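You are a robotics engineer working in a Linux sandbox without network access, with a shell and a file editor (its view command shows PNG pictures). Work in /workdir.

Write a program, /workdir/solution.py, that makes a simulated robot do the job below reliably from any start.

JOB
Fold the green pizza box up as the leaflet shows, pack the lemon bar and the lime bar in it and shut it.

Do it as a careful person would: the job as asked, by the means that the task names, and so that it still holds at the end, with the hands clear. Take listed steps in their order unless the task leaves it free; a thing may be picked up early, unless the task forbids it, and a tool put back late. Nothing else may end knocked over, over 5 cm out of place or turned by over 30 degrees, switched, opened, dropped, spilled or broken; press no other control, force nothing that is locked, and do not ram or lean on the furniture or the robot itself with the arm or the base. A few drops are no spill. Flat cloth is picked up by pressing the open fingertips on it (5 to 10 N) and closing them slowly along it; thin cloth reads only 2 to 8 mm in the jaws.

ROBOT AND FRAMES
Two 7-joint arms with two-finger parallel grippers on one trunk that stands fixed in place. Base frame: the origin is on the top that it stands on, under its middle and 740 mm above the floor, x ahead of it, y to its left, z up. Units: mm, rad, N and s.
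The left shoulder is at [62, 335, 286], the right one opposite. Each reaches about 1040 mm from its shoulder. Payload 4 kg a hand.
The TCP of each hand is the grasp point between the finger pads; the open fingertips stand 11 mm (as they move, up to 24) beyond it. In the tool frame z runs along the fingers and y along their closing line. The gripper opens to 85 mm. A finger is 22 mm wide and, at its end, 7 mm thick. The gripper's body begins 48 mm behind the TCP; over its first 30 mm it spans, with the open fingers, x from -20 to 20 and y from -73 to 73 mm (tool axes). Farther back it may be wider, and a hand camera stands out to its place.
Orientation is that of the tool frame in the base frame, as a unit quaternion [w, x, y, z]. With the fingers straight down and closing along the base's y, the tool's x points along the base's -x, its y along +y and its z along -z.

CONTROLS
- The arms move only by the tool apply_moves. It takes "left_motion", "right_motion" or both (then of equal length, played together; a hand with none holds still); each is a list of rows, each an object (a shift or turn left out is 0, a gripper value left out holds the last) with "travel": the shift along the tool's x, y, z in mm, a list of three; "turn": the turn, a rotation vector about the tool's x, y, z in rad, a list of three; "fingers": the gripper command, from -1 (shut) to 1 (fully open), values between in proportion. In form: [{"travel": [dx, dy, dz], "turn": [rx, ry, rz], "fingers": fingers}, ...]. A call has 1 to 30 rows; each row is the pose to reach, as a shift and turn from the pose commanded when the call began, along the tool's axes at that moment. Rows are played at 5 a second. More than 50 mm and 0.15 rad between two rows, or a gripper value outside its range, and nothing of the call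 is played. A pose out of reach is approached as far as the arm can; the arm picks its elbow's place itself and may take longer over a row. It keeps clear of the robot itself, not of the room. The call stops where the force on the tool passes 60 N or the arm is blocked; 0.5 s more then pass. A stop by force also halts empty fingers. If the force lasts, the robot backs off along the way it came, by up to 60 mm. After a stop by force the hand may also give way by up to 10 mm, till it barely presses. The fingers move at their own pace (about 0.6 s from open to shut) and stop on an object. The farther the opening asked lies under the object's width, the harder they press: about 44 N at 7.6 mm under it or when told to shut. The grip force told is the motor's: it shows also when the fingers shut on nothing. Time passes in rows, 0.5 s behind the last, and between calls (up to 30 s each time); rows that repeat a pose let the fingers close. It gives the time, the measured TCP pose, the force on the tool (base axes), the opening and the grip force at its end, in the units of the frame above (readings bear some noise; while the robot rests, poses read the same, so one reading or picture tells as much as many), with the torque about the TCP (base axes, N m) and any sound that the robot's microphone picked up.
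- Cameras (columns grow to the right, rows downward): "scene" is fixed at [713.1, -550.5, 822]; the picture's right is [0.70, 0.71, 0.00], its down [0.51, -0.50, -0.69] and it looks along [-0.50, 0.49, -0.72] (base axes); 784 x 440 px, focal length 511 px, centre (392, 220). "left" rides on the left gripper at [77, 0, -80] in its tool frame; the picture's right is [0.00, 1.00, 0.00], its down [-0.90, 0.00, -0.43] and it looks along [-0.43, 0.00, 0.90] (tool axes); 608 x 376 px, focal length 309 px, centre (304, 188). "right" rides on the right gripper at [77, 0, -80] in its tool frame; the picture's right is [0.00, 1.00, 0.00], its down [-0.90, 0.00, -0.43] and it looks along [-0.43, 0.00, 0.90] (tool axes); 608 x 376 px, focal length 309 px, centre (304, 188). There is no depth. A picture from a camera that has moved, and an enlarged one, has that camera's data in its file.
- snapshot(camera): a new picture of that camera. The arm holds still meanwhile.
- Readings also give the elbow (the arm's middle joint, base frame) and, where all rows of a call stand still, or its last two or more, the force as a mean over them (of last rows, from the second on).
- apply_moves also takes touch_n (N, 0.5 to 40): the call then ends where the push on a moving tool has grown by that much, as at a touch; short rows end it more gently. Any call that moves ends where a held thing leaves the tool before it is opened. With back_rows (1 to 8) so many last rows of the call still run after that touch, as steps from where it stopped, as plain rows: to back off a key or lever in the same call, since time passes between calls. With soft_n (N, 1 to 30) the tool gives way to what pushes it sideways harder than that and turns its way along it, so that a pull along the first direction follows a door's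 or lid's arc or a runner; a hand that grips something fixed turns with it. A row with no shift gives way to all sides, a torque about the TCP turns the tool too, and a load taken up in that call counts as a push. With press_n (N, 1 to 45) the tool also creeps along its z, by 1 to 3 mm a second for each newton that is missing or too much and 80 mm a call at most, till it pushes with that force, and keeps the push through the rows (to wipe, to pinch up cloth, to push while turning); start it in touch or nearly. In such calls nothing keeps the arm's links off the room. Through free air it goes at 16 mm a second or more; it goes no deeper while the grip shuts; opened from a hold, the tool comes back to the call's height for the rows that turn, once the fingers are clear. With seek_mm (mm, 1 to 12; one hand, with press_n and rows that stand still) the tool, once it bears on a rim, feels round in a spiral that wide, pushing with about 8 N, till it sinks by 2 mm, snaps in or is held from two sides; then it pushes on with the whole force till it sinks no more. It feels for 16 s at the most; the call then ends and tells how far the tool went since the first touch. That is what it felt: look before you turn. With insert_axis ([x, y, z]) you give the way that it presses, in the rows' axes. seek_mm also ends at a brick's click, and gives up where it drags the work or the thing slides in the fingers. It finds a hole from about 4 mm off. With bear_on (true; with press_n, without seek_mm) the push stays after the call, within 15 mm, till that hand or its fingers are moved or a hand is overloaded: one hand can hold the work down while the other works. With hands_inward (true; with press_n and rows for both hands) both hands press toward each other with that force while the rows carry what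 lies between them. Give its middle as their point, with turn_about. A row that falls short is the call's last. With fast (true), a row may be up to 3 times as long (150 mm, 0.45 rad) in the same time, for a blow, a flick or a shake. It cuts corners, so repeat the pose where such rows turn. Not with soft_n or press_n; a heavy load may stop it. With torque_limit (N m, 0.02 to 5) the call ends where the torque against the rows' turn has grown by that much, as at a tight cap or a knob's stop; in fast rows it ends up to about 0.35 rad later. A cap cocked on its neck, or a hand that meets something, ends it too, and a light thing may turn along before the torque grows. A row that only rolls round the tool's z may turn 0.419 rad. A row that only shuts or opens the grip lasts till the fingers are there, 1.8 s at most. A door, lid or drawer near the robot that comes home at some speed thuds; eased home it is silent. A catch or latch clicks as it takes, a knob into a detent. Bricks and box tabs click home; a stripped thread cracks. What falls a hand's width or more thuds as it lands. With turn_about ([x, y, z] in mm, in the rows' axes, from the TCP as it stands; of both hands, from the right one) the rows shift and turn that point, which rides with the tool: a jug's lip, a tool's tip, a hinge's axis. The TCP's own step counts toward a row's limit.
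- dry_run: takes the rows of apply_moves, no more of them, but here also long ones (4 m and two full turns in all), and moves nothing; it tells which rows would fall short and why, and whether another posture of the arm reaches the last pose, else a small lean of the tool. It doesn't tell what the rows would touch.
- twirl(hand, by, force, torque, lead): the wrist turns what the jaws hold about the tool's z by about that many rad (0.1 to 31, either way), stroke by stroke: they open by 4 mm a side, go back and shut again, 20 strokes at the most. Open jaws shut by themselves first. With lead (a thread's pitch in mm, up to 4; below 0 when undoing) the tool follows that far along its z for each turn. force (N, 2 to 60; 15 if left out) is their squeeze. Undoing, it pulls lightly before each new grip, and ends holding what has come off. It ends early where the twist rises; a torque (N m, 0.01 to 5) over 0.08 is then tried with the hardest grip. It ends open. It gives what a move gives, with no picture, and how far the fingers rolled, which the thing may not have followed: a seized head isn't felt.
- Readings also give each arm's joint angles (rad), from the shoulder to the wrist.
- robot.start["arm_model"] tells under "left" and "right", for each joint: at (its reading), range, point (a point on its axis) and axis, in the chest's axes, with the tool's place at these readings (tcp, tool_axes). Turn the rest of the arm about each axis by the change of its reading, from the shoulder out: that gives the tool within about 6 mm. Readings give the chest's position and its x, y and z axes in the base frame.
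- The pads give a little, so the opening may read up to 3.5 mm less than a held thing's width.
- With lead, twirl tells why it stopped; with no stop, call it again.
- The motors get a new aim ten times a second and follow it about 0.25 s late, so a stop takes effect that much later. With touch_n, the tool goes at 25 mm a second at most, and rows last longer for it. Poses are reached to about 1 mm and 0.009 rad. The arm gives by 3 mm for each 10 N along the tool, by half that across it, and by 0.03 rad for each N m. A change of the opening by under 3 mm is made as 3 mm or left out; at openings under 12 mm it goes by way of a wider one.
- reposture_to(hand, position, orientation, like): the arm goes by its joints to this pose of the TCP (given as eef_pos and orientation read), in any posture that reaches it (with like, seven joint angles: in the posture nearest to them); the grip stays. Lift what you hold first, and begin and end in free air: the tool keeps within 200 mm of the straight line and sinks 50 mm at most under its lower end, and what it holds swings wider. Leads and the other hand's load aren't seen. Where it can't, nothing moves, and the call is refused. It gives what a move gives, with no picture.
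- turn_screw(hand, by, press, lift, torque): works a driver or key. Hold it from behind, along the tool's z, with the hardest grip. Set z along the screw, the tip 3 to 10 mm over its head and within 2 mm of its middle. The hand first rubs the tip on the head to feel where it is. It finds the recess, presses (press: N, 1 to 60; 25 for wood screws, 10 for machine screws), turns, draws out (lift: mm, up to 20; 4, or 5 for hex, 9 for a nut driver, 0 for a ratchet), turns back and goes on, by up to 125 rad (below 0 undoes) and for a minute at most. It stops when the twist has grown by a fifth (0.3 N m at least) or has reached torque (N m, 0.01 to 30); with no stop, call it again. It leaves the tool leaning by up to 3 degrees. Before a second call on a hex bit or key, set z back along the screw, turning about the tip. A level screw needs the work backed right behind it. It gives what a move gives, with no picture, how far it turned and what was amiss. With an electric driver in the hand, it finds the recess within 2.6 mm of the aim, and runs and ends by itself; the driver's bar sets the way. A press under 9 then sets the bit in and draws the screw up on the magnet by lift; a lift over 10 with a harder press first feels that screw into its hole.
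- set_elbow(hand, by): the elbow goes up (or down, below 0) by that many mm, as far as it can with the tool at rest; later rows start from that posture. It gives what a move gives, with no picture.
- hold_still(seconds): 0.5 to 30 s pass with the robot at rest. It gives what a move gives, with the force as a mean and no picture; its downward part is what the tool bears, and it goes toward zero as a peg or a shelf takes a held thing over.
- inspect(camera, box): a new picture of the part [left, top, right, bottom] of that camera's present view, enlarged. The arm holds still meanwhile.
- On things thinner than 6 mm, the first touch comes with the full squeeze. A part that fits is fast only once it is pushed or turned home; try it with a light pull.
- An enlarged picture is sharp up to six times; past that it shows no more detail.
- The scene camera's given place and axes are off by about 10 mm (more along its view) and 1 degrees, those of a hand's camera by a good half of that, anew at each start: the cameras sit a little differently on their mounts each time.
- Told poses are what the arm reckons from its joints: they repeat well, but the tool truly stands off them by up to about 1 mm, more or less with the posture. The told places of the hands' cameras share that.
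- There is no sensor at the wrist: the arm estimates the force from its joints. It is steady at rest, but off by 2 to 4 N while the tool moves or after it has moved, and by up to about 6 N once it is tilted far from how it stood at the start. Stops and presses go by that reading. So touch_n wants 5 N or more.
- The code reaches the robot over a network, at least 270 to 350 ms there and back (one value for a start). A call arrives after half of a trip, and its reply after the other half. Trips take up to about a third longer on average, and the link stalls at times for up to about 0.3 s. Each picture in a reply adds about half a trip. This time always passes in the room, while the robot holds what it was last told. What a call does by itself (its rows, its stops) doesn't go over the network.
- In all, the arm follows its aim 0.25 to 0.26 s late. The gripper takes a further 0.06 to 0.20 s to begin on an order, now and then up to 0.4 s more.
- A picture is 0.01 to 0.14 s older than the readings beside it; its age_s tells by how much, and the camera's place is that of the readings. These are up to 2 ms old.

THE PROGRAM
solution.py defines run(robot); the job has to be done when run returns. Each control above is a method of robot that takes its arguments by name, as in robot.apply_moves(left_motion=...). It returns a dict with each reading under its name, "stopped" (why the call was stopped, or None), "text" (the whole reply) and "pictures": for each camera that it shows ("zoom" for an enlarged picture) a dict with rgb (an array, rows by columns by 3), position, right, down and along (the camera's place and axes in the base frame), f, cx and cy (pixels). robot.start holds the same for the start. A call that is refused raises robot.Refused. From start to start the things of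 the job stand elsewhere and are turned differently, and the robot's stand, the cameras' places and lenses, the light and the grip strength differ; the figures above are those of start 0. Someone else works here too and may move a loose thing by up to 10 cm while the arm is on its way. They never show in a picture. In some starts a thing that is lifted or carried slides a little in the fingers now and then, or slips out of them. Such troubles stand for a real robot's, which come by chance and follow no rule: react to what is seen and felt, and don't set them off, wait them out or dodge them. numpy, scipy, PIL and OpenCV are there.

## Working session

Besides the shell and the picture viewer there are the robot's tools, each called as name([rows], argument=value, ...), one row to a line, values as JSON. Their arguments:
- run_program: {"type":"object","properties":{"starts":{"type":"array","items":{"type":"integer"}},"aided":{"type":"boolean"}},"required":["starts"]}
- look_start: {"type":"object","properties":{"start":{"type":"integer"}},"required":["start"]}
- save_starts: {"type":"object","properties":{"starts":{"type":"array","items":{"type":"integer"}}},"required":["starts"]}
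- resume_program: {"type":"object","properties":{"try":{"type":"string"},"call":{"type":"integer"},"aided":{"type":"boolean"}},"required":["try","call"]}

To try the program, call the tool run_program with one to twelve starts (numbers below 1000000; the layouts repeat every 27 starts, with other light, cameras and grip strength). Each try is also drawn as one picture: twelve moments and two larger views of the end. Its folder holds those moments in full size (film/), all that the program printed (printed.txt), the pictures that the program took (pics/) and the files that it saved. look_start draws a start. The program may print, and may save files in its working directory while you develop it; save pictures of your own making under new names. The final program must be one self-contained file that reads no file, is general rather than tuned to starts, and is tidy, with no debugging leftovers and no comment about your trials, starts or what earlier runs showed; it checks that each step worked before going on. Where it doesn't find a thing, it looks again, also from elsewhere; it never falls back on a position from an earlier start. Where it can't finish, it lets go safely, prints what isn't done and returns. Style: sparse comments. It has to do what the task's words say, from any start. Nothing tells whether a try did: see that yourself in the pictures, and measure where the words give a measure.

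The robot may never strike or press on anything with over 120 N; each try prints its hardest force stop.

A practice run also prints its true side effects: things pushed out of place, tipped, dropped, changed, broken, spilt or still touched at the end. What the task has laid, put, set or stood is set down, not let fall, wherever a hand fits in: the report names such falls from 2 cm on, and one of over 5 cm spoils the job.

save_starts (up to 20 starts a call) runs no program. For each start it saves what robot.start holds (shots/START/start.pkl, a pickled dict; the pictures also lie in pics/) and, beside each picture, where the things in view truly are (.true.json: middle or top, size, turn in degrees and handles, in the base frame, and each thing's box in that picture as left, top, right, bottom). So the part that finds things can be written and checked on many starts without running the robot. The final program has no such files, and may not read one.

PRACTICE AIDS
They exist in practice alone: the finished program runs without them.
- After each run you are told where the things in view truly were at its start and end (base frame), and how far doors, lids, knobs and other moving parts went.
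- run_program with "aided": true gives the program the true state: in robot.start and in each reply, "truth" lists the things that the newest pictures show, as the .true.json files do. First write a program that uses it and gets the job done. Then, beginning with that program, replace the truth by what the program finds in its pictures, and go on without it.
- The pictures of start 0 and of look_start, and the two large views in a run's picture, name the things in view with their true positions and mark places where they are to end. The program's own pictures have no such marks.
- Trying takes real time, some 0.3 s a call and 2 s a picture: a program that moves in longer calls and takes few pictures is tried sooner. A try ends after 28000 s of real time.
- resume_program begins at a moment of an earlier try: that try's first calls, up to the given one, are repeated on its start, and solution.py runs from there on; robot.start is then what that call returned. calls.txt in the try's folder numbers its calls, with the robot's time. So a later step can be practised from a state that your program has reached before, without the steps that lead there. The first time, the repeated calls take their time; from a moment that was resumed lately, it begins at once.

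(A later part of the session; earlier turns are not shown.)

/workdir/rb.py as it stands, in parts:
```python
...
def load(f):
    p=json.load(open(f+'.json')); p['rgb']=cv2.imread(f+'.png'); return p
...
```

run_program(starts=[0,5,7,15,21,2,41,50,47,38], aided=true)

```text
start 0: the program ran to its end; ended at 80 s after 30 calls; force stops 0; side effects: none; picture: runs/061_start0/film.png
truly, at the start (base frame, mm): green pizza box middle [149.0, -112.0, 2.0], turned -168.0 degrees; lemon bar middle [288.0, 205.0, 10.0], turned -160.0 degrees; green pizza box inside top [150.0, -113.0, 3.0], turned -168.0 degrees; lime bar middle [45.0, 204.0, 10.0], turned -53.0 degrees; green pizza box left side middle [249.0, -91.0, 2.0], turned to -0.0 degrees (shut 90.0, open 0.0); green pizza box left back ear middle [271.0, -195.0, 2.0], turned to 0.0 degrees (shut 90.0, open 0.0); green pizza box left front ear middle [228.0, 14.0, 2.0], turned to -0.0 degrees (shut 90.0, open 0.0); green pizza box left lid wing middle [282.0, -301.0, 2.0], turned to 0.0 degrees (shut 90.0, open 0.0); green pizza box back wall middle [171.0, -217.0, 2.0], turned to -0.0 degrees (shut 90.0, open 0.0); green pizza box front wall middle [128.0, -6.0, 2.0], turned to -0.0 degrees (shut 90.0, open 0.0); green pizza box wall top middle [122.0, 22.0, 2.0], turned to -0.0 degrees (shut 90.0, open 0.0); green pizza box inner wall middle [116.0, 50.0, 2.0], turned to 0.0 degrees (shut 90.0, open 0.0); green pizza box lid middle [192.0, -317.0, 2.0], turned to 0.0 degrees (shut 90.0, open 0.0); green lolly mould middle [590.0, 784.0, 39.0], turned 0.0 degrees
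truly, at the end (base frame, mm): green pizza box middle [149.0, -112.0, 2.0], turned -168.0 degrees; lemon bar middle [288.0, 205.0, 10.0], turned -160.0 degrees; green pizza box inside top [150.0, -113.0, 3.0], turned -168.0 degrees; lime bar middle [45.0, 204.0, 10.0], turned -53.0 degrees; green pizza box lid flap middle [211.0, -412.0, 2.0], turned to 0.0 degrees (shut 90.0, open 0.0); green pizza box lid middle [192.0, -317.0, 2.0], turned to 0.0 degrees (shut 90.0, open 0.0); green pizza box left lid wing middle [282.0, -301.0, 2.0], turned to 0.0 degrees (shut 90.0, open 0.0); green pizza box right lid wing middle [103.0, -338.0, 2.0], turned to 0.0 degrees (shut 90.0, open 0.0); green pizza box back wall middle [171.0, -217.0, 2.0], turned to -0.0 degrees (shut 90.0, open 0.0); green pizza box left back ear middle [271.0, -195.0, 2.0], turned to 0.0 degrees (shut 90.0, open 0.0); green pizza box right back ear middle [71.0, -237.0, 2.0], turned to 0.0 degrees (shut 90.0, open 0.0)
truly, parts that move: green pizza box left side turns from 90 (shut) to 0 (open) degrees: -0 at the start, -0 to -0 on the way, -0 at the end; green pizza box left back ear turns from 90 (shut) to 0 (open) degrees: 0 at the start, 0 to 0 on the way, 0 at the end; green pizza box left front ear turns from 90 (shut) to 0 (open) degrees: -0 at the start, -0 to -0 on the way, -0 at the end; green pizza box left lid wing turns from 90 (shut) to 0 (open) degrees: 0 at the start, 0 to 0 on the way, 0 at the end; green pizza box back wall turns from 90 (shut) to 0 (open) degrees: -0 at the start, -0 to -0 on the way, -0 at the end; green pizza box front wall turns from 90 (shut) to 0 (open) degrees: -0 at the start, -0 to -0 on the way, -0 at the end; green pizza box wall top turns from 90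 (shut) to 0 (open) degrees: -0 at the start, -0 to -0 on the way, -0 at the end; green pizza box inner wall turns from 90 (shut) to 0 (open) degrees: 0 at the start, 0 to 0 on the way, 0 at the end

start 5: the program ran to its end; ended at 56 s after 27 calls; force stops 0; side effects: none; picture: runs/061_start5/film.png
truly, at the start (base frame, mm): green pizza box middle [50.0, 179.0, 2.0], turned 5.0 degrees; lemon bar middle [18.0, -181.0, 10.0], turned 175.0 degrees; green pizza box inside top [50.0, 180.0, 3.0], turned 5.0 degrees; lime bar middle [272.0, -172.0, 10.0], turned 82.0 degrees; leaflet middle [343.0, 239.0, 133.0], turned -86.0 degrees; loaf tin middle [445.0, -230.0, 35.0], turned -84.0 degrees; green pizza box right side middle [152.0, 187.0, 2.0], turned to -0.0 degrees (shut 90.0, open 0.0); green pizza box right front ear middle [161.0, 80.0, 2.0], turned to -0.0 degrees (shut 90.0, open 0.0)
truly, at the end (base frame, mm): green pizza box middle [50.0, 179.0, 2.0], turned 5.0 degrees; lemon bar middle [18.0, -181.0, 10.0], turned 175.0 degrees; green pizza box inside top [50.0, 180.0, 3.0], turned 5.0 degrees; lime bar middle [272.0, -172.0, 10.0], turned 82.0 degrees; leaflet middle [343.0, 239.0, 133.0], turned -86.0 degrees; green pizza box right lid wing middle [124.0, 398.0, 2.0], turned to 0.0 degrees (shut 90.0, open 0.0); green pizza box right back ear middle [143.0, 294.0, 2.0], turned to 0.0 degrees (shut 90.0, open 0.0); loaf tin middle [445.0, -230.0, 35.0], turned -84.0 degrees; green pizza box lid middle [33.0, 387.0, 2.0], turned to 0.0 degrees (shut 90.0, open 0.0); green pizza box right side middle [152.0, 187.0, 2.0], turned to -0.0 degrees (shut 90.0, open 0.0); green pizza box back wall middle [41.0, 286.0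, 2.0], turned to -0.0 degrees (shut 90.0, open 0.0); green pizza box lid flap middle [24.0, 484.0, 2.0], turned to 0.0 degrees (shut 90.0, open 0.0)
truly, parts that move: green pizza box right side turns from 90 (shut) to 0 (open) degrees: -0 at the start, -0 to -0 on the way, -0 at the end; green pizza box right front ear turns from 90 (shut) to 0 (open) degrees: -0 at the start, -0 to -0 on the way, -0 at the end; green pizza box front wall turns from 90 (shut) to 0 (open) degrees: -0 at the start, -0 to -0 on the way, -0 at the end; green pizza box back wall turns from 90 (shut) to 0 (open) degrees: -0 at the start, -0 to -0 on the way, -0 at the end; green pizza box wall top turns from 90 (shut) to 0 (open) degrees: -0 at the start, -0 to -0 on the way, -0 at the end; green pizza box inner wall turns from 90 (shut) to 0 (open) degrees: 0 at the start, 0 to 0 on the way, 0 at the end; green pizza box right back ear turns from 90 (shut) to 0 (open) degrees: 0 at the start, 0 to 0 on the way, 0 at the end; green pizza box right lid wing turns from 90 (shut) to 0 (open) degrees: 0 at the start, 0 to 0 on the way, 0 at the end

start 7: the program ran to its end; ended at 72 s after 27 calls; force stops 0; side effects: none; picture: runs/061_start7/film.png
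truly, at the start (base frame, mm): green pizza box middle [101.0, -161.0, 2.0], turned -172.0 degrees; lemon bar middle [104.0, 98.0, 10.0], turned 91.0 degrees; green pizza box inside top [101.0, -163.0, 3.0], turned -172.0 degrees; lime bar middle [70.0, 198.0, 10.0], turned 117.0 degrees; green pizza box left front ear middle [188.0, -41.0, 2.0], turned to -0.0 degrees (shut 90.0, open 0.0); green pizza box left side middle [202.0, -148.0, 2.0], turned to -0.0 degrees (shut 90.0, open 0.0); green pizza box left back ear middle [216.0, -253.0, 2.0], turned to 0.0 degrees (shut 90.0, open 0.0); green pizza box front wall middle [87.0, -55.0, 2.0], turned to -0.0 degrees (shut 90.0, open 0.0); green pizza box wall top middle [83.0, -26.0, 2.0], turned to -0.0 degrees (shut 90.0, open 0.0); green pizza box inner wall middle [79.0, 2.0, 2.0], turned to 0.0 degrees (shut 90.0, open 0.0); green pizza box left lid wing middle [220.0, -360.0, 2.0], turned to 0.0 degrees (shut 90.0, open 0.0); green pizza box back wall middle [115.0, -268.0, 2.0], turned to -0.0 degrees (shut 90.0, open 0.0); green pizza box lid flap middle [141.0, -465.0, 2.0], turned to 0.0 degrees (shut 90.0, open 0.0)
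truly, at the end (base frame, mm): green pizza box middle [101.0, -161.0, 2.0], turned -172.0 degrees; lemon bar middle [104.0, 98.0, 10.0], turned 91.0 degrees; green pizza box inside top [101.0, -163.0, 3.0], turned -172.0 degrees; lime bar middle [70.0, 198.0, 10.0], turned 117.0 degrees; green pizza box left lid wing middle [220.0, -360.0, 2.0], turned to 0.0 degrees (shut 90.0, open 0.0); green pizza box lid middle [129.0, -369.0, 2.0], turned to 0.0 degrees (shut 90.0, open 0.0); green pizza box lid flap middle [141.0, -465.0, 2.0], turned to 0.0 degrees (shut 90.0, open 0.0); green pizza box left back ear middle [216.0, -253.0, 2.0], turned to 0.0 degrees (shut 90.0, open 0.0); green pizza box back wall middle [115.0, -268.0, 2.0], turned to -0.0 degrees (shut 90.0, open 0.0); green pizza box right lid wing middle [38.0, -384.0, 2.0], turned to 0.0 degrees (shut 90.0, open 0.0)
truly, parts that move: green pizza box left front ear turns from 90 (shut) to 0 (open) degrees: -0 at the start, -0 to -0 on the way, -0 at the end; green pizza box left side turns from 90 (shut) to 0 (open) degrees: -0 at the start, -0 to -0 on the way, -0 at the end; green pizza box left back ear turns from 90 (shut) to 0 (open) degrees: 0 at the start, 0 to 0 on the way, 0 at the end; green pizza box front wall turns from 90 (shut) to 0 (open) degrees: -0 at the start, -0 to -0 on the way, -0 at the end; green pizza box wall top turns from 90 (shut) to 0 (open) degrees: -0 at the start, -0 to -0 on the way, -0 at the end; green pizza box inner wall turns from 90 (shut) to 0 (open) degrees: 0 at the start, 0 to 0 on the way, 0 at the end; green pizza box left lid wing turns from 90 (shut) to 0 (open) degrees: 0 at the start, 0 to 0 on the way, 0 at the end; green pizza box back wall turns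 from 90 (shut) to 0 (open) degrees: -0 at the start, -0 to -0 on the way, -0 at the end

start 15: the program ran to its end; ended at 61 s after 30 calls; force stops 0; side effects: none; picture: runs/061_start15/film.png
truly, at the start (base frame, mm): green pizza box middle [217.0, 118.0, 2.0], turned 17.0 degrees; lemon bar middle [22.0, -172.0, 10.0], turned -178.0 degrees; lime bar middle [317.0, -205.0, 10.0], turned 129.0 degrees; leaflet middle [467.0, 216.0, 133.0], turned -87.0 degrees; green pizza box right side middle [315.0, 148.0, 2.0], turned to -0.0 degrees (shut 90.0, open 0.0); green pizza box right front ear middle [346.0, 45.0, 2.0], turned to -0.0 degrees (shut 90.0, open 0.0); green pizza box front wall middle [248.0, 15.0, 2.0], turned to -0.0 degrees (shut 90.0, open 0.0); loaf tin middle [495.0, -280.0, 35.0], turned -84.0 degrees; green pizza box wall top middle [256.0, -12.0, 2.0], turned to -0.0 degrees (shut 90.0, open 0.0); green pizza box inner wall middle [264.0, -39.0, 2.0], turned to 0.0 degrees (shut 90.0, open 0.0); green pizza box right lid wing middle [243.0, 348.0, 2.0], turned to 0.0 degrees (shut 90.0, open 0.0); green pizza box left side middle [119.0, 89.0, 2.0], turned to -0.0 degrees (shut 90.0, open 0.0); green pizza box lid middle [156.0, 318.0, 2.0], turned to 0.0 degrees (shut 90.0, open 0.0)
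truly, at the end (base frame, mm): green pizza box middle [217.0, 118.0, 2.0], turned 17.0 degrees; lemon bar middle [22.0, -172.0, 10.0], turned -178.0 degrees; green pizza box inside top [216.0, 120.0, 3.0], turned 17.0 degrees; lime bar middle [317.0, -205.0, 10.0], turned 129.0 degrees; green pizza box right lid wing middle [243.0, 348.0, 2.0], turned to 0.0 degrees (shut 90.0, open 0.0); green pizza box lid middle [156.0, 318.0, 2.0], turned to 0.0 degrees (shut 90.0, open 0.0); green pizza box lid flap middle [128.0, 412.0, 2.0], turned to 0.0 degrees (shut 90.0, open 0.0); green pizza box right back ear middle [284.0, 250.0, 2.0], turned to 0.0 degrees (shut 90.0, open 0.0); leaflet middle [467.0, 216.0, 133.0], turned -87.0 degrees; green pizza box back wall middle [186.0, 221.0, 2.0], turned to -0.0 degrees (shut 90.0, open 0.0); green pizza box left lid wing middle [68.0, 295.0, 2.0], turned to 0.0 degrees (shut 90.0, open 0.0); loaf tin middle [495.0, -280.0, 35.0], turned -84.0 degrees
truly, parts that move: green pizza box right side turns from 90 (shut) to 0 (open) degrees: -0 at the start, -0 to -0 on the way, -0 at the end; green pizza box right front ear turns from 90 (shut) to 0 (open) degrees: -0 at the start, -0 to -0 on the way, -0 at the end; green pizza box front wall turns from 90 (shut) to 0 (open) degrees: -0 at the start, -0 to -0 on the way, -0 at the end; green pizza box wall top turns from 90 (shut) to 0 (open) degrees: -0 at the start, -0 to -0 on the way, -0 at the end; green pizza box inner wall turns from 90 (shut) to 0 (open) degrees: 0 at the start, 0 to 0 on the way, 0 at the end; green pizza box right lid wing turns from 90 (shut) to 0 (open) degrees: 0 at the start, 0 to 0 on the way, 0 at the end; green pizza box left side turns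 from 90 (shut) to 0 (open) degrees: -0 at the start, -0 to -0 on the way, -0 at the end; green pizza box lid turns from 90 (shut) to 0 (open) degrees: 0 at the start, 0 to 0 on the way, 0 at the end

start 21: the program ran to its end; ended at 75 s after 30 calls; force stops 0; side effects: none; picture: runs/061_start21/film.png
truly, at the start (base frame, mm): green pizza box middle [222.0, 272.0, 2.0], turned 170.0 degrees; lemon bar middle [161.0, 528.0, 10.0], turned -73.0 degrees; green pizza box inside top [222.0, 270.0, 3.0], turned 170.0 degrees; lime bar middle [30.0, 652.0, 10.0], turned 30.0 degrees; green pizza box left lid wing middle [275.0, 46.0, 2.0], turned to 0.0 degrees (shut 90.0, open 0.0); green pizza box left back ear middle [304.0, 148.0, 2.0], turned to 0.0 degrees (shut 90.0, open 0.0); green pizza box lid middle [185.0, 66.0, 2.0], turned to 0.0 degrees (shut 90.0, open 0.0); green pizza box back wall middle [203.0, 166.0, 2.0], turned to -0.0 degrees (shut 90.0, open 0.0); green pizza box lid flap middle [167.0, -30.0, 2.0], turned to 0.0 degrees (shut 90.0, open 0.0); green pizza box left side middle [323.0, 253.0, 2.0], turned to -0.0 degrees (shut 90.0, open 0.0); loaf tin middle [-245.0, 630.0, 35.0], turned 96.0 degrees; green pizza box right lid wing middle [94.0, 79.0, 2.0], turned to 0.0 degrees (shut 90.0, open 0.0)
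truly, at the end (base frame, mm): green pizza box middle [222.0, 272.0, 2.0], turned 170.0 degrees; lemon bar middle [161.0, 528.0, 10.0], turned -73.0 degrees; green pizza box inside top [222.0, 270.0, 3.0], turned 170.0 degrees; lime bar middle [30.0, 652.0, 10.0], turned 30.0 degrees; green pizza box wall top middle [247.0, 406.0, 2.0], turned to -0.0 degrees (shut 90.0, open 0.0); green pizza box front wall middle [242.0, 377.0, 2.0], turned to -0.0 degrees (shut 90.0, open 0.0); green pizza box inner wall middle [252.0, 434.0, 2.0], turned to 0.0 degrees (shut 90.0, open 0.0); green pizza box left front ear middle [342.0, 359.0, 2.0], turned to -0.0 degrees (shut 90.0, open 0.0); green pizza box right front ear middle [141.0, 396.0, 2.0], turned to -0.0 degrees (shut 90.0, open 0.0); green pizza box left side middle [323.0, 253.0, 2.0], turned to -0.0 degrees (shut 90.0, open 0.0); green pizza box right side middle [122.0, 290.0, 2.0], turned to -0.0 degrees (shut 90.0, open 0.0); green pizza box back wall middle [203.0, 166.0, 2.0], turned to -0.0 degrees (shut 90.0, open 0.0)
truly, parts that move: green pizza box left lid wing turns from 90 (shut) to 0 (open) degrees: 0 at the start, 0 to 0 on the way, 0 at the end; green pizza box left back ear turns from 90 (shut) to 0 (open) degrees: 0 at the start, 0 to 0 on the way, 0 at the end; green pizza box lid turns from 90 (shut) to 0 (open) degrees: 0 at the start, 0 to 0 on the way, 0 at the end; green pizza box back wall turns from 90 (shut) to 0 (open) degrees: -0 at the start, -0 to -0 on the way, -0 at the end; green pizza box lid flap turns from 90 (shut) to 0 (open) degrees: 0 at the start, 0 to 0 on the way, 0 at the end; green pizza box left side turns from 90 (shut) to 0 (open) degrees: -0 at the start,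 -0 to -0 on the way, -0 at the end; green pizza box right lid wing turns from 90 (shut) to 0 (open) degrees: 0 at the start, 0 to 0 on the way, 0 at the end; green pizza box right back ear turns from 90 (shut) to 0 (open) degrees: 0 at the start, 0 to 0 on the way, 0 at the end

start 2: the program crashed; ended at 2 s after 1 calls; force stops 0; side effects: none; picture: runs/061_start2/film.png
truly, at the start (base frame, mm): green pizza box middle [166.0, 53.0, 2.0], turned -17.0 degrees; lemon bar middle [26.0, -195.0, 10.0], turned 34.0 degrees; green pizza box inside top [166.0, 55.0, 3.0], turned -17.0 degrees; lime bar middle [173.0, -292.0, 10.0], turned -170.0 degrees; leaflet middle [440.0, 133.0, 133.0], turned -93.0 degrees; loaf tin middle [495.0, -280.0, 35.0], turned -84.0 degrees; green pizza box right side middle [264.0, 24.0, 2.0], turned to -0.0 degrees (shut 90.0, open 0.0); green pizza box right back ear middle [294.0, 126.0, 2.0], turned to 0.0 degrees (shut 90.0, open 0.0); green pizza box right front ear middle [233.0, -79.0, 2.0], turned to -0.0 degrees (shut 90.0, open 0.0)
truly, at the end (base frame, mm): green pizza box middle [166.0, 53.0, 2.0], turned -17.0 degrees; lemon bar middle [26.0, -195.0, 10.0], turned 34.0 degrees; green pizza box inside top [166.0, 55.0, 3.0], turned -17.0 degrees; lime bar middle [173.0, -292.0, 10.0], turned -170.0 degrees; leaflet middle [440.0, 133.0, 133.0], turned -93.0 degrees; loaf tin middle [495.0, -280.0, 35.0], turned -84.0 degrees
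truly, parts that move: green pizza box right side turns from 90 (shut) to 0 (open) degrees: -0 at the start, -0 to -0 on the way, -0 at the end; green pizza box right back ear turns from 90 (shut) to 0 (open) degrees: 0 at the start, 0 to 0 on the way, 0 at the end; green pizza box right front ear turns from 90 (shut) to 0 (open) degrees: -0 at the start, -0 to -0 on the way, -0 at the end
Traceback (most recent call last):
  File "solution.py", line 395, in run
    A.play({h:between([A.aim[h],A.aim[h].raised(420-A.aim[h].p[2]).opened(0)],45) for h in HANDS})
    ~~~~~~^^^^^^^^^^^^^^^^^^^^^^^^^^^^^^^^^^^^^^^^^^^^^^^^^^^^^^^^^^^^^^^^^^^^^^^^^^^^^^^^^^^^^^^^
  File "solution.py", line 321, in play
    raise Trouble("a pose was out of reach")
<run_path>.Trouble: a pose was out of reach

start 41: the program ran to its end; ended at 63 s after 30 calls; force stops 0; side effects: none; picture: runs/061_start41/film.png
truly, at the start (base frame, mm): green pizza box middle [182.0, -98.0, 2.0], turned -151.0 degrees; lemon bar middle [169.0, 279.0, 10.0], turned -168.0 degrees; green pizza box inside top [183.0, -99.0, 3.0], turned -151.0 degrees; lime bar middle [235.0, 110.0, 10.0], turned -108.0 degrees; green pizza box left lid wing middle [365.0, -239.0, 2.0], turned to 0.0 degrees (shut 90.0, open 0.0); green pizza box left back ear middle [323.0, -142.0, 2.0], turned to 0.0 degrees (shut 90.0, open 0.0); green pizza box lid middle [283.0, -281.0, 2.0], turned to -0.0 degrees (shut 90.0, open 0.0); green pizza box lid flap middle [330.0, -366.0, 2.0], turned to 0.0 degrees (shut 90.0, open 0.0); green pizza box back wall middle [234.0, -192.0, 2.0], turned to -0.0 degrees (shut 90.0, open 0.0); green pizza box left side middle [271.0, -48.0, 2.0], turned to -0.0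 degrees (shut 90.0, open 0.0); green pizza box left front ear middle [219.0, 46.0, 2.0], turned to -0.0 degrees (shut 90.0, open 0.0); green pizza box right lid wing middle [205.0, -328.0, 2.0], turned to 0.0 degrees (shut 90.0, open 0.0); green pizza box right back ear middle [144.0, -241.0, 2.0], turned to 0.0 degrees (shut 90.0, open 0.0); green pizza box inner wall middle [102.0, 46.0, 2.0], turned to -0.0 degrees (shut 90.0, open 0.0); green pizza box wall top middle [116.0, 21.0, 2.0], turned to -0.0 degrees (shut 90.0, open 0.0); green pizza box front wall middle [130.0, -4.0, 2.0], turned to -0.0 degrees (shut 90.0, open 0.0)
truly, at the end (base frame, mm): green pizza box middle [182.0, -98.0, 2.0], turned -151.0 degrees; lemon bar middle [169.0, 279.0, 10.0], turned -168.0 degrees; green pizza box inside top [183.0, -99.0, 3.0], turned -151.0 degrees; lime bar middle [235.0, 110.0, 10.0], turned -108.0 degrees; green pizza box right lid wing middle [205.0, -328.0, 2.0], turned to 0.0 degrees (shut 90.0, open 0.0); green pizza box lid flap middle [330.0, -366.0, 2.0], turned to 0.0 degrees (shut 90.0, open 0.0); green pizza box lid middle [283.0, -281.0, 2.0], turned to -0.0 degrees (shut 90.0, open 0.0); green pizza box right back ear middle [144.0, -241.0, 2.0], turned to 0.0 degrees (shut 90.0, open 0.0); green pizza box left lid wing middle [365.0, -239.0, 2.0], turned to 0.0 degrees (shut 90.0, open 0.0); green pizza box back wall middle [234.0, -192.0, 2.0], turned to -0.0 degrees (shut 90.0, open 0.0)
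truly, parts that move: green pizza box left lid wing turns from 90 (shut) to 0 (open) degrees: 0 at the start, 0 to 0 on the way, 0 at the end; green pizza box left back ear turns from 90 (shut) to 0 (open) degrees: 0 at the start, 0 to 0 on the way, 0 at the end; green pizza box lid turns from 90 (shut) to 0 (open) degrees: -0 at the start, -0 to -0 on the way, -0 at the end; green pizza box lid flap turns from 90 (shut) to 0 (open) degrees: 0 at the start, 0 to 0 on the way, 0 at the end; green pizza box back wall turns from 90 (shut) to 0 (open) degrees: -0 at the start, -0 to -0 on the way, -0 at the end; green pizza box left side turns from 90 (shut) to 0 (open) degrees: -0 at the start, -0 to -0 on the way, -0 at the end; green pizza box left front ear turns from 90 (shut) to 0 (open) degrees: -0 at the start, -0 to -0 on the way, -0 at the end; green pizza box right lid wing turns from 90 (shut) to 0 (open) degrees: 0 at the start, 0 to 0 on the way, 0 at the end

start 50: the program ran to its end; ended at 77 s after 30 calls; force stops 0; side effects: none; picture: runs/061_start50/film.png
truly, at the start (base frame, mm): green pizza box middle [179.0, 78.0, 2.0], turned 36.0 degrees; lemon bar middle [-1.0, -163.0, 10.0], turned 154.0 degrees; green pizza box inside top [178.0, 79.0, 3.0], turned 36.0 degrees; lime bar middle [140.0, -189.0, 10.0], turned 177.0 degrees; leaflet middle [477.0, 81.0, 133.0], turned -91.0 degrees; green pizza box right front ear middle [324.0, 49.0, 2.0], turned to -0.0 degrees (shut 90.0, open 0.0); green pizza box inner wall middle [275.0, -56.0, 2.0], turned to 0.0 degrees (shut 90.0, open 0.0); green pizza box wall top middle [258.0, -33.0, 2.0], turned to -0.0 degrees (shut 90.0, open 0.0); green pizza box front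 wall middle [241.0, -10.0, 2.0], turned to -0.0 degrees (shut 90.0, open 0.0); green pizza box right side middle [262.0, 137.0, 2.0], turned to -0.0 degrees (shut 90.0, open 0.0); loaf tin middle [495.0, -280.0, 35.0], turned -84.0 degrees; green pizza box left front ear middle [158.0, -69.0, 2.0], turned to -0.0 degrees (shut 90.0, open 0.0); green pizza box right back ear middle [200.0, 224.0, 2.0], turned to 0.0 degrees (shut 90.0, open 0.0); green pizza box left side middle [96.0, 18.0, 2.0], turned to -0.0 degrees (shut 90.0, open 0.0); green pizza box back wall middle [117.0, 165.0, 2.0], turned to -0.0 degrees (shut 90.0, open 0.0); green pizza box left back ear middle [34.0, 105.0, 2.0], turned to 0.0 degrees (shut 90.0, open 0.0)
truly, at the end (base frame, mm): green pizza box middle [179.0, 78.0, 2.0], turned 36.0 degrees; lemon bar middle [-1.0, -163.0, 10.0], turned 154.0 degrees; green pizza box inside top [178.0, 79.0, 3.0], turned 36.0 degrees; lime bar middle [140.0, -189.0, 10.0], turned 177.0 degrees; green pizza box right lid wing middle [130.0, 304.0, 2.0], turned to 0.0 degrees (shut 90.0, open 0.0); green pizza box right back ear middle [200.0, 224.0, 2.0], turned to 0.0 degrees (shut 90.0, open 0.0); loaf tin middle [495.0, -280.0, 35.0], turned -84.0 degrees; green pizza box lid middle [57.0, 248.0, 2.0], turned to 0.0 degrees (shut 90.0, open 0.0)
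truly, parts that move: green pizza box right front ear turns from 90 (shut) to 0 (open) degrees: -0 at the start, -0 to -0 on the way, -0 at the end; green pizza box inner wall turns from 90 (shut) to 0 (open) degrees: 0 at the start, 0 to 0 on the way, 0 at the end; green pizza box wall top turns from 90 (shut) to 0 (open) degrees: -0 at the start, -0 to -0 on the way, -0 at the end; green pizza box front wall turns from 90 (shut) to 0 (open) degrees: -0 at the start, -0 to -0 on the way, -0 at the end; green pizza box right side turns from 90 (shut) to 0 (open) degrees: -0 at the start, -0 to -0 on the way, -0 at the end; green pizza box left front ear turns from 90 (shut) to 0 (open) degrees: -0 at the start, -0 to -0 on the way, -0 at the end; green pizza box right back ear turns from 90 (shut) to 0 (open) degrees: 0 at the start, 0 to 0 on the way, 0 at the end; green pizza box left side turns from 90 (shut) to 0 (open) degrees: -0 at the start, -0 to -0 on the way, -0 at the end

start 47: the program ran to its end; ended at 73 s after 27 calls; force stops 0; side effects: none; picture: runs/061_start47/film.png
truly, at the start (base frame, mm): green pizza box middle [87.0, -158.0, 2.0], turned -171.0 degrees; lemon bar middle [287.0, 126.0, 10.0], turned -17.0 degrees; green pizza box inside top [87.0, -160.0, 3.0], turned -171.0 degrees; lime bar middle [170.0, 142.0, 10.0], turned -85.0 degrees; green pizza box left lid wing middle [211.0, -354.0, 2.0], turned to 0.0 degrees (shut 90.0, open 0.0); green pizza box left back ear middle [204.0, -248.0, 2.0], turned to 0.0 degrees (shut 90.0, open 0.0); green pizza box lid flap middle [135.0, -461.0, 2.0], turned to 0.0 degrees (shut 90.0, open 0.0); green pizza box left front ear middle [171.0, -36.0, 2.0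], turned to -0.0 degrees (shut 90.0, open 0.0); green pizza box lid middle [119.0, -365.0, 2.0], turned to 0.0 degrees (shut 90.0, open 0.0)
truly, at the end (base frame, mm): green pizza box middle [87.0, -158.0, 2.0], turned -171.0 degrees; lemon bar middle [287.0, 126.0, 10.0], turned -17.0 degrees; green pizza box inside top [87.0, -160.0, 3.0], turned -171.0 degrees; lime bar middle [170.0, 142.0, 10.0], turned -85.0 degrees; green pizza box left lid wing middle [211.0, -354.0, 2.0], turned to 0.0 degrees (shut 90.0, open 0.0); green pizza box lid flap middle [135.0, -461.0, 2.0], turned to 0.0 degrees (shut 90.0, open 0.0); green pizza box lid middle [119.0, -365.0, 2.0], turned to 0.0 degrees (shut 90.0, open 0.0); green pizza box left back ear middle [204.0, -248.0, 2.0], turned to 0.0 degrees (shut 90.0, open 0.0); green pizza box back wall middle [104.0, -264.0, 2.0], turned to -0.0 degrees (shut 90.0, open 0.0); green pizza box right lid wing middle [29.0, -382.0, 2.0], turned to 0.0 degrees (shut 90.0, open 0.0)
truly, parts that move: green pizza box left lid wing turns from 90 (shut) to 0 (open) degrees: 0 at the start, 0 to 0 on the way, 0 at the end; green pizza box left back ear turns from 90 (shut) to 0 (open) degrees: 0 at the start, 0 to 0 on the way, 0 at the end; green pizza box lid flap turns from 90 (shut) to 0 (open) degrees: 0 at the start, 0 to 0 on the way, 0 at the end; green pizza box left front ear turns from 90 (shut) to 0 (open) degrees: -0 at the start, -0 to -0 on the way, -0 at the end; green pizza box lid turns from 90 (shut) to 0 (open) degrees: 0 at the start, 0 to 0 on the way, 0 at the end; green pizza box left side turns from 90 (shut) to 0 (open) degrees: -0 at the start, -0 to -0 on the way, -0 at the end; green pizza box back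 wall turns from 90 (shut) to 0 (open) degrees: -0 at the start, -0 to -0 on the way, -0 at the end; green pizza box front wall turns from 90 (shut) to 0 (open) degrees: -0 at the start, -0 to -0 on the way, -0 at the end

start 38: the program ran to its end; ended at 59 s after 27 calls; force stops 0; side effects: none; picture: runs/061_start38/film.png
truly, at the start (base frame, mm): green pizza box middle [174.0, -176.0, 2.0], turned 171.0 degrees; lemon bar middle [134.0, 115.0, 10.0], turned 98.0 degrees; green pizza box inside top [174.0, -177.0, 3.0], turned 171.0 degrees; lime bar middle [159.0, 227.0, 10.0], turned -47.0 degrees; green pizza box left side middle [275.0, -191.0, 2.0], turned to -0.0 degrees (shut 90.0, open 0.0); green pizza box left back ear middle [258.0, -297.0, 2.0], turned to 0.0 degrees (shut 90.0, open 0.0); green pizza box left front ear middle [291.0, -85.0, 2.0], turned to -0.0 degrees (shut 90.0, open 0.0); green pizza box left lid wing middle [232.0, -400.0, 2.0], turned to 0.0 degrees (shut 90.0, open 0.0); green pizza box inner wall middle [199.0, -13.0, 2.0], turned to 0.0 degrees (shut 90.0, open 0.0); green pizza box back wall middle [158.0, -282.0, 2.0], turned to -0.0 degrees (shut 90.0, open 0.0)
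truly, at the end (base frame, mm): green pizza box middle [174.0, -176.0, 2.0], turned 171.0 degrees; lemon bar middle [134.0, 115.0, 10.0], turned 98.0 degrees; green pizza box inside top [174.0, -177.0, 3.0], turned 171.0 degrees; lime bar middle [159.0, 227.0, 10.0], turned -47.0 degrees; green pizza box left lid wing middle [232.0, -400.0, 2.0], turned to 0.0 degrees (shut 90.0, open 0.0); green pizza box left back ear middle [258.0, -297.0, 2.0], turned to 0.0 degrees (shut 90.0, open 0.0); green pizza box lid middle [142.0, -383.0, 2.0], turned to 0.0 degrees (shut 90.0, open 0.0); green pizza box back wall middle [158.0, -282.0, 2.0], turned to -0.0 degrees (shut 90.0, open 0.0); green pizza box lid flap middle [127.0, -479.0, 2.0], turned to 0.0 degrees (shut 90.0, open 0.0); green pizza box right lid wing middle [51.0, -372.0, 2.0], turned to 0.0 degrees (shut 90.0, open 0.0); green pizza box left side middle [275.0, -191.0, 2.0], turned to -0.0 degrees (shut 90.0, open 0.0); green pizza box right back ear middle [57.0, -266.0, 2.0], turned to 0.0 degrees (shut 90.0, open 0.0)
truly, parts that move: green pizza box left side turns from 90 (shut) to 0 (open) degrees: -0 at the start, -0 to -0 on the way, -0 at the end; green pizza box left back ear turns from 90 (shut) to 0 (open) degrees: 0 at the start, 0 to 0 on the way, 0 at the end; green pizza box left front ear turns from 90 (shut) to 0 (open) degrees: -0 at the start, -0 to -0 on the way, -0 at the end; green pizza box left lid wing turns from 90 (shut) to 0 (open) degrees: 0 at the start, 0 to 0 on the way, 0 at the end; green pizza box inner wall turns from 90 (shut) to 0 (open) degrees: 0 at the start, 0 to 0 on the way, 0 at the end; green pizza box back wall turns from 90 (shut) to 0 (open) degrees: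 -0 at the start, -0 to -0 on the way, -0 at the end; green pizza box right side turns from 90 (shut) to 0 (open) degrees: -0 at the start, -0 to -0 on the way, -0 at the end; green pizza box front wall turns from 90 (shut) to 0 (open) degrees: -0 at the start, -0 to -0 on the way, -0 at the end
```

```bash
cd /workdir; ls runs/061_start5; for n in 5 7; do cut -c1-260 runs/061_start$n/log.txt | head -12; done
```

```text
calls.txt
film
film.png
log.txt
pics
printed.txt
solution.py
survey.pkl
v0 t7 elbow err [1. 1.] q [0.55, -0.056, 0.01, 1.726, -0.232, 1.85, 2.578] model [ 0.56 -0.05  0.    1.73  0.    1.85  2.58] err [[-0.1, 0.1, 0.6], [0.2, -0.1, 0.4]]
v1 t12 elbow err [5. 6.] q [0.264, 0.059, 0.257, 1.553, -0.464, 1.534, 1.58] model [0.05 0.06 0.   1.55 0.   1.51 1.52] err [[0.5, 0.5, 0.1], [0.1, -0.4, 0.4]]
v2 t16 elbow err [103. 107.] q [0.26, -0.391, -0.365, 2.065, 0.136, 1.08, -0.668] model [ 0.94 -0.35  0.    2.07  0.    1.14 -0.94] err [[0.3, 0.4, 0.0], [0.2, -0.2, -0.1]]
v3 t20 elbow err [83. 84.] q [-0.33, -0.297, -0.447, 1.946, 0.318, 1.515, -1.698] model [ 0.37 -0.26  0.    1.96  0.    1.62 -1.94] err [[-0.4, -0.0, -0.4], [-0.2, 0.3, 0.2]]
c0 t25 elbow err [305.  83.] q [0.463, -0.709, -0.394, 2.302, 0.07, 1.19, -0.826] model [ 1.78 -0.52  0.    2.31  0.    1.45 -1.78] err [[-0.5, -0.1, -0.7], [-0.2, 0.3, 0.0]]
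c-90 t29 elbow err [463.  83.] q [1.258, -0.949, 0.482, 2.299, 0.115, 1.367, 0.679] model [-0.69 -0.47  0.    2.29  0.    1.62  2.26] err [[0.3, 0.7, -0.2], [-0.2, 0.4, 0.0]]
c-170 t32 elbow err [385.  83.] q [2.299, -0.932, 0.929, 2.004, 0.264, 1.712, 1.428] model [ 0.26 -0.08  0.    1.98  0.    1.65  2.71] err [[-0.3, 0.2, -0.2], [-0.2, 0.3, 0.1]]
c0 t46 elbow err [ 42. 119.] q [0.74, -0.286, 0.269, 1.967, 0.473, 1.667, -2.066] model [ 0.37 -0.26  0.    1.96  0.    1.62 -1.94] err [[0.0, -0.1, -0.1], [-0.9, -0.1, -1.3]]
c90 t50 elbow err [ 43. 249.] q [0.74, -0.288, 0.269, 1.967, 0.473, 1.667, -2.066] model [ 0.37 -0.26  0.    1.96  0.    1.62 -1.94] err [[-0.1, -0.0, 0.0], [-0.5, -0.6, 0.7]]
skip right 170
time: 56.3
left_eef_pos: [249.9, 395.0, 374.5]
v0 t20 elbow err [2. 3.] q [0.469, -0.052, -0.066, 1.726, -0.232, 1.85, 2.585] model [ 0.56 -0.05  0.    1.73  0.    1.85  2.58] err [[-0.3, 0.4, -0.4], [0.1, 0.2, 0.3]]
v1 t25 elbow err [4. 3.] q [0.195, 0.058, 0.18, 1.553, -0.457, 1.529, 1.571] model [0.05 0.06 0.   1.55 0.   1.51 1.52] err [[0.0, 0.6, 0.1], [0.6, -0.3, 0.6]]
v2 t29 elbow err [103. 107.] q [0.26, -0.391, -0.363, 2.065, 0.131, 1.08, -0.661] model [ 0.94 -0.35  0.    2.07  0.    1.14 -0.94] err [[-0.4, -0.2, -0.1], [-0.0, 0.3, 0.0]]
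v3 t34 elbow err [84. 84.] q [-0.335, -0.298, -0.443, 1.944, 0.314, 1.511, -1.688] model [ 0.37 -0.26  0.    1.96  0.    1.62 -1.94] err [[0.3, 0.4, 0.1], [-0.2, -0.4, 0.0]]
c0 t40 elbow err [124.  83.] q [1.203, 0.759, -0.901, 1.091, 0.984, 1.703, -1.955] model [ 1.61  0.62  0.    1.09  0.    1.45 -1.61] err [[1.0, -0.2, 0.2], [-0.1, 0.0, 0.1]]
c-90 t45 elbow err [261.  83.] q [0.469, 0.77, -1.611, 1.667, 1.023, 1.157, -0.623] model [1.35 0.25 0.   1.68 0.   0.77 0.22] err [[-0.2, -0.2, -0.4], [-0.1, -0.1, 0.0]]
skip left -170
c0 t55 elbow err [154. 286.] q [-1.553, 0.426, -2.334, 1.941, 0.607, 1.841, -2.384] model [ 0.37 -0.26  0.    1.96  0.    1.62 -1.94] err [[-0.4, 0.2, -1.0], [-0.5, -0.6, -0.1]]
c90 t59 elbow err [154. 431.] q [-1.553, 0.426, -2.334, 1.941, 0.606, 1.841, -2.384] model [ 0.37 -0.26  0.    1.96  0.    1.62 -1.94] err [[-0.4, 0.1, -1.0], [-0.5, -0.0, -0.4]]
c170 t63 elbow err [154. 358.] q [-1.553, 0.426, -2.334, 1.941, 0.606, 1.843, -2.384] model [ 0.37 -0.26  0.    1.96  0.    1.62 -1.94] err [[-0.4, -0.0, -0.8], [-0.5, 0.5, -0.4]]
time: 72.1
left_eef_pos: [249.6, 395.1, 373.8]
```

```bash
cd /workdir && head -c 600 runs/061_start2/log.txt | tail -c 500; grep -h reach runs/061_start2/log.txt | cut -c1-250; cat > sv.py <<'EOF'
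import pickle,sys,cv2,numpy as np
ims=[]
for n in sys.argv[1:]:
    S=pickle.load(open(f'runs/061_start{n}/survey.pkl','rb'))
    for s in S[:8]:
        im=cv2.resize(s['pic']['rgb'],(456,282)).copy(); cv2.putText(im,f"{n} {s['tag']} {s['hand']}",(5,20),0,.6,(255,0,255),2); ims.append(im)
cv2.imwrite('v/m.png',np.vstack([np.hstack(ims[i:i+4]) for i in range(0,len(ims),4)])[...,::-1])
EOF
python3 sv.py 0 5
```

```text
act_force: [-0.2, 0.5, 2.5]
left_wrist_torque: [-0.14, -0.08, 0.03]
left_gripper_width: 0.0
left_gripper_force: 32.0
left_joint angles: [0.609, 0.826, -0.017, 0.265, 0.01, 2.044, 2.525]
left_elbow: [316.8, 158.0, 570.9]
left hand out of reach, approached as far as the arm can: row 3 (row 3: joint 6 at its end (1 is at the shoulder); short by 13.0 mm and 0.0 rad)
right_eef_pos: [433.6, -453.4, 420.3]
right_orientation: [0.004, 0.0, 1.0, -0.002]
right_contact_force: [0.6, 0.3, 1.7]
right_wrist_torleft hand out of reach, approached as far as the arm can: row 3 (row 3: joint 6 at its end (1 is at the shoulder); short by 13.0 mm and 0.0 rad)
```

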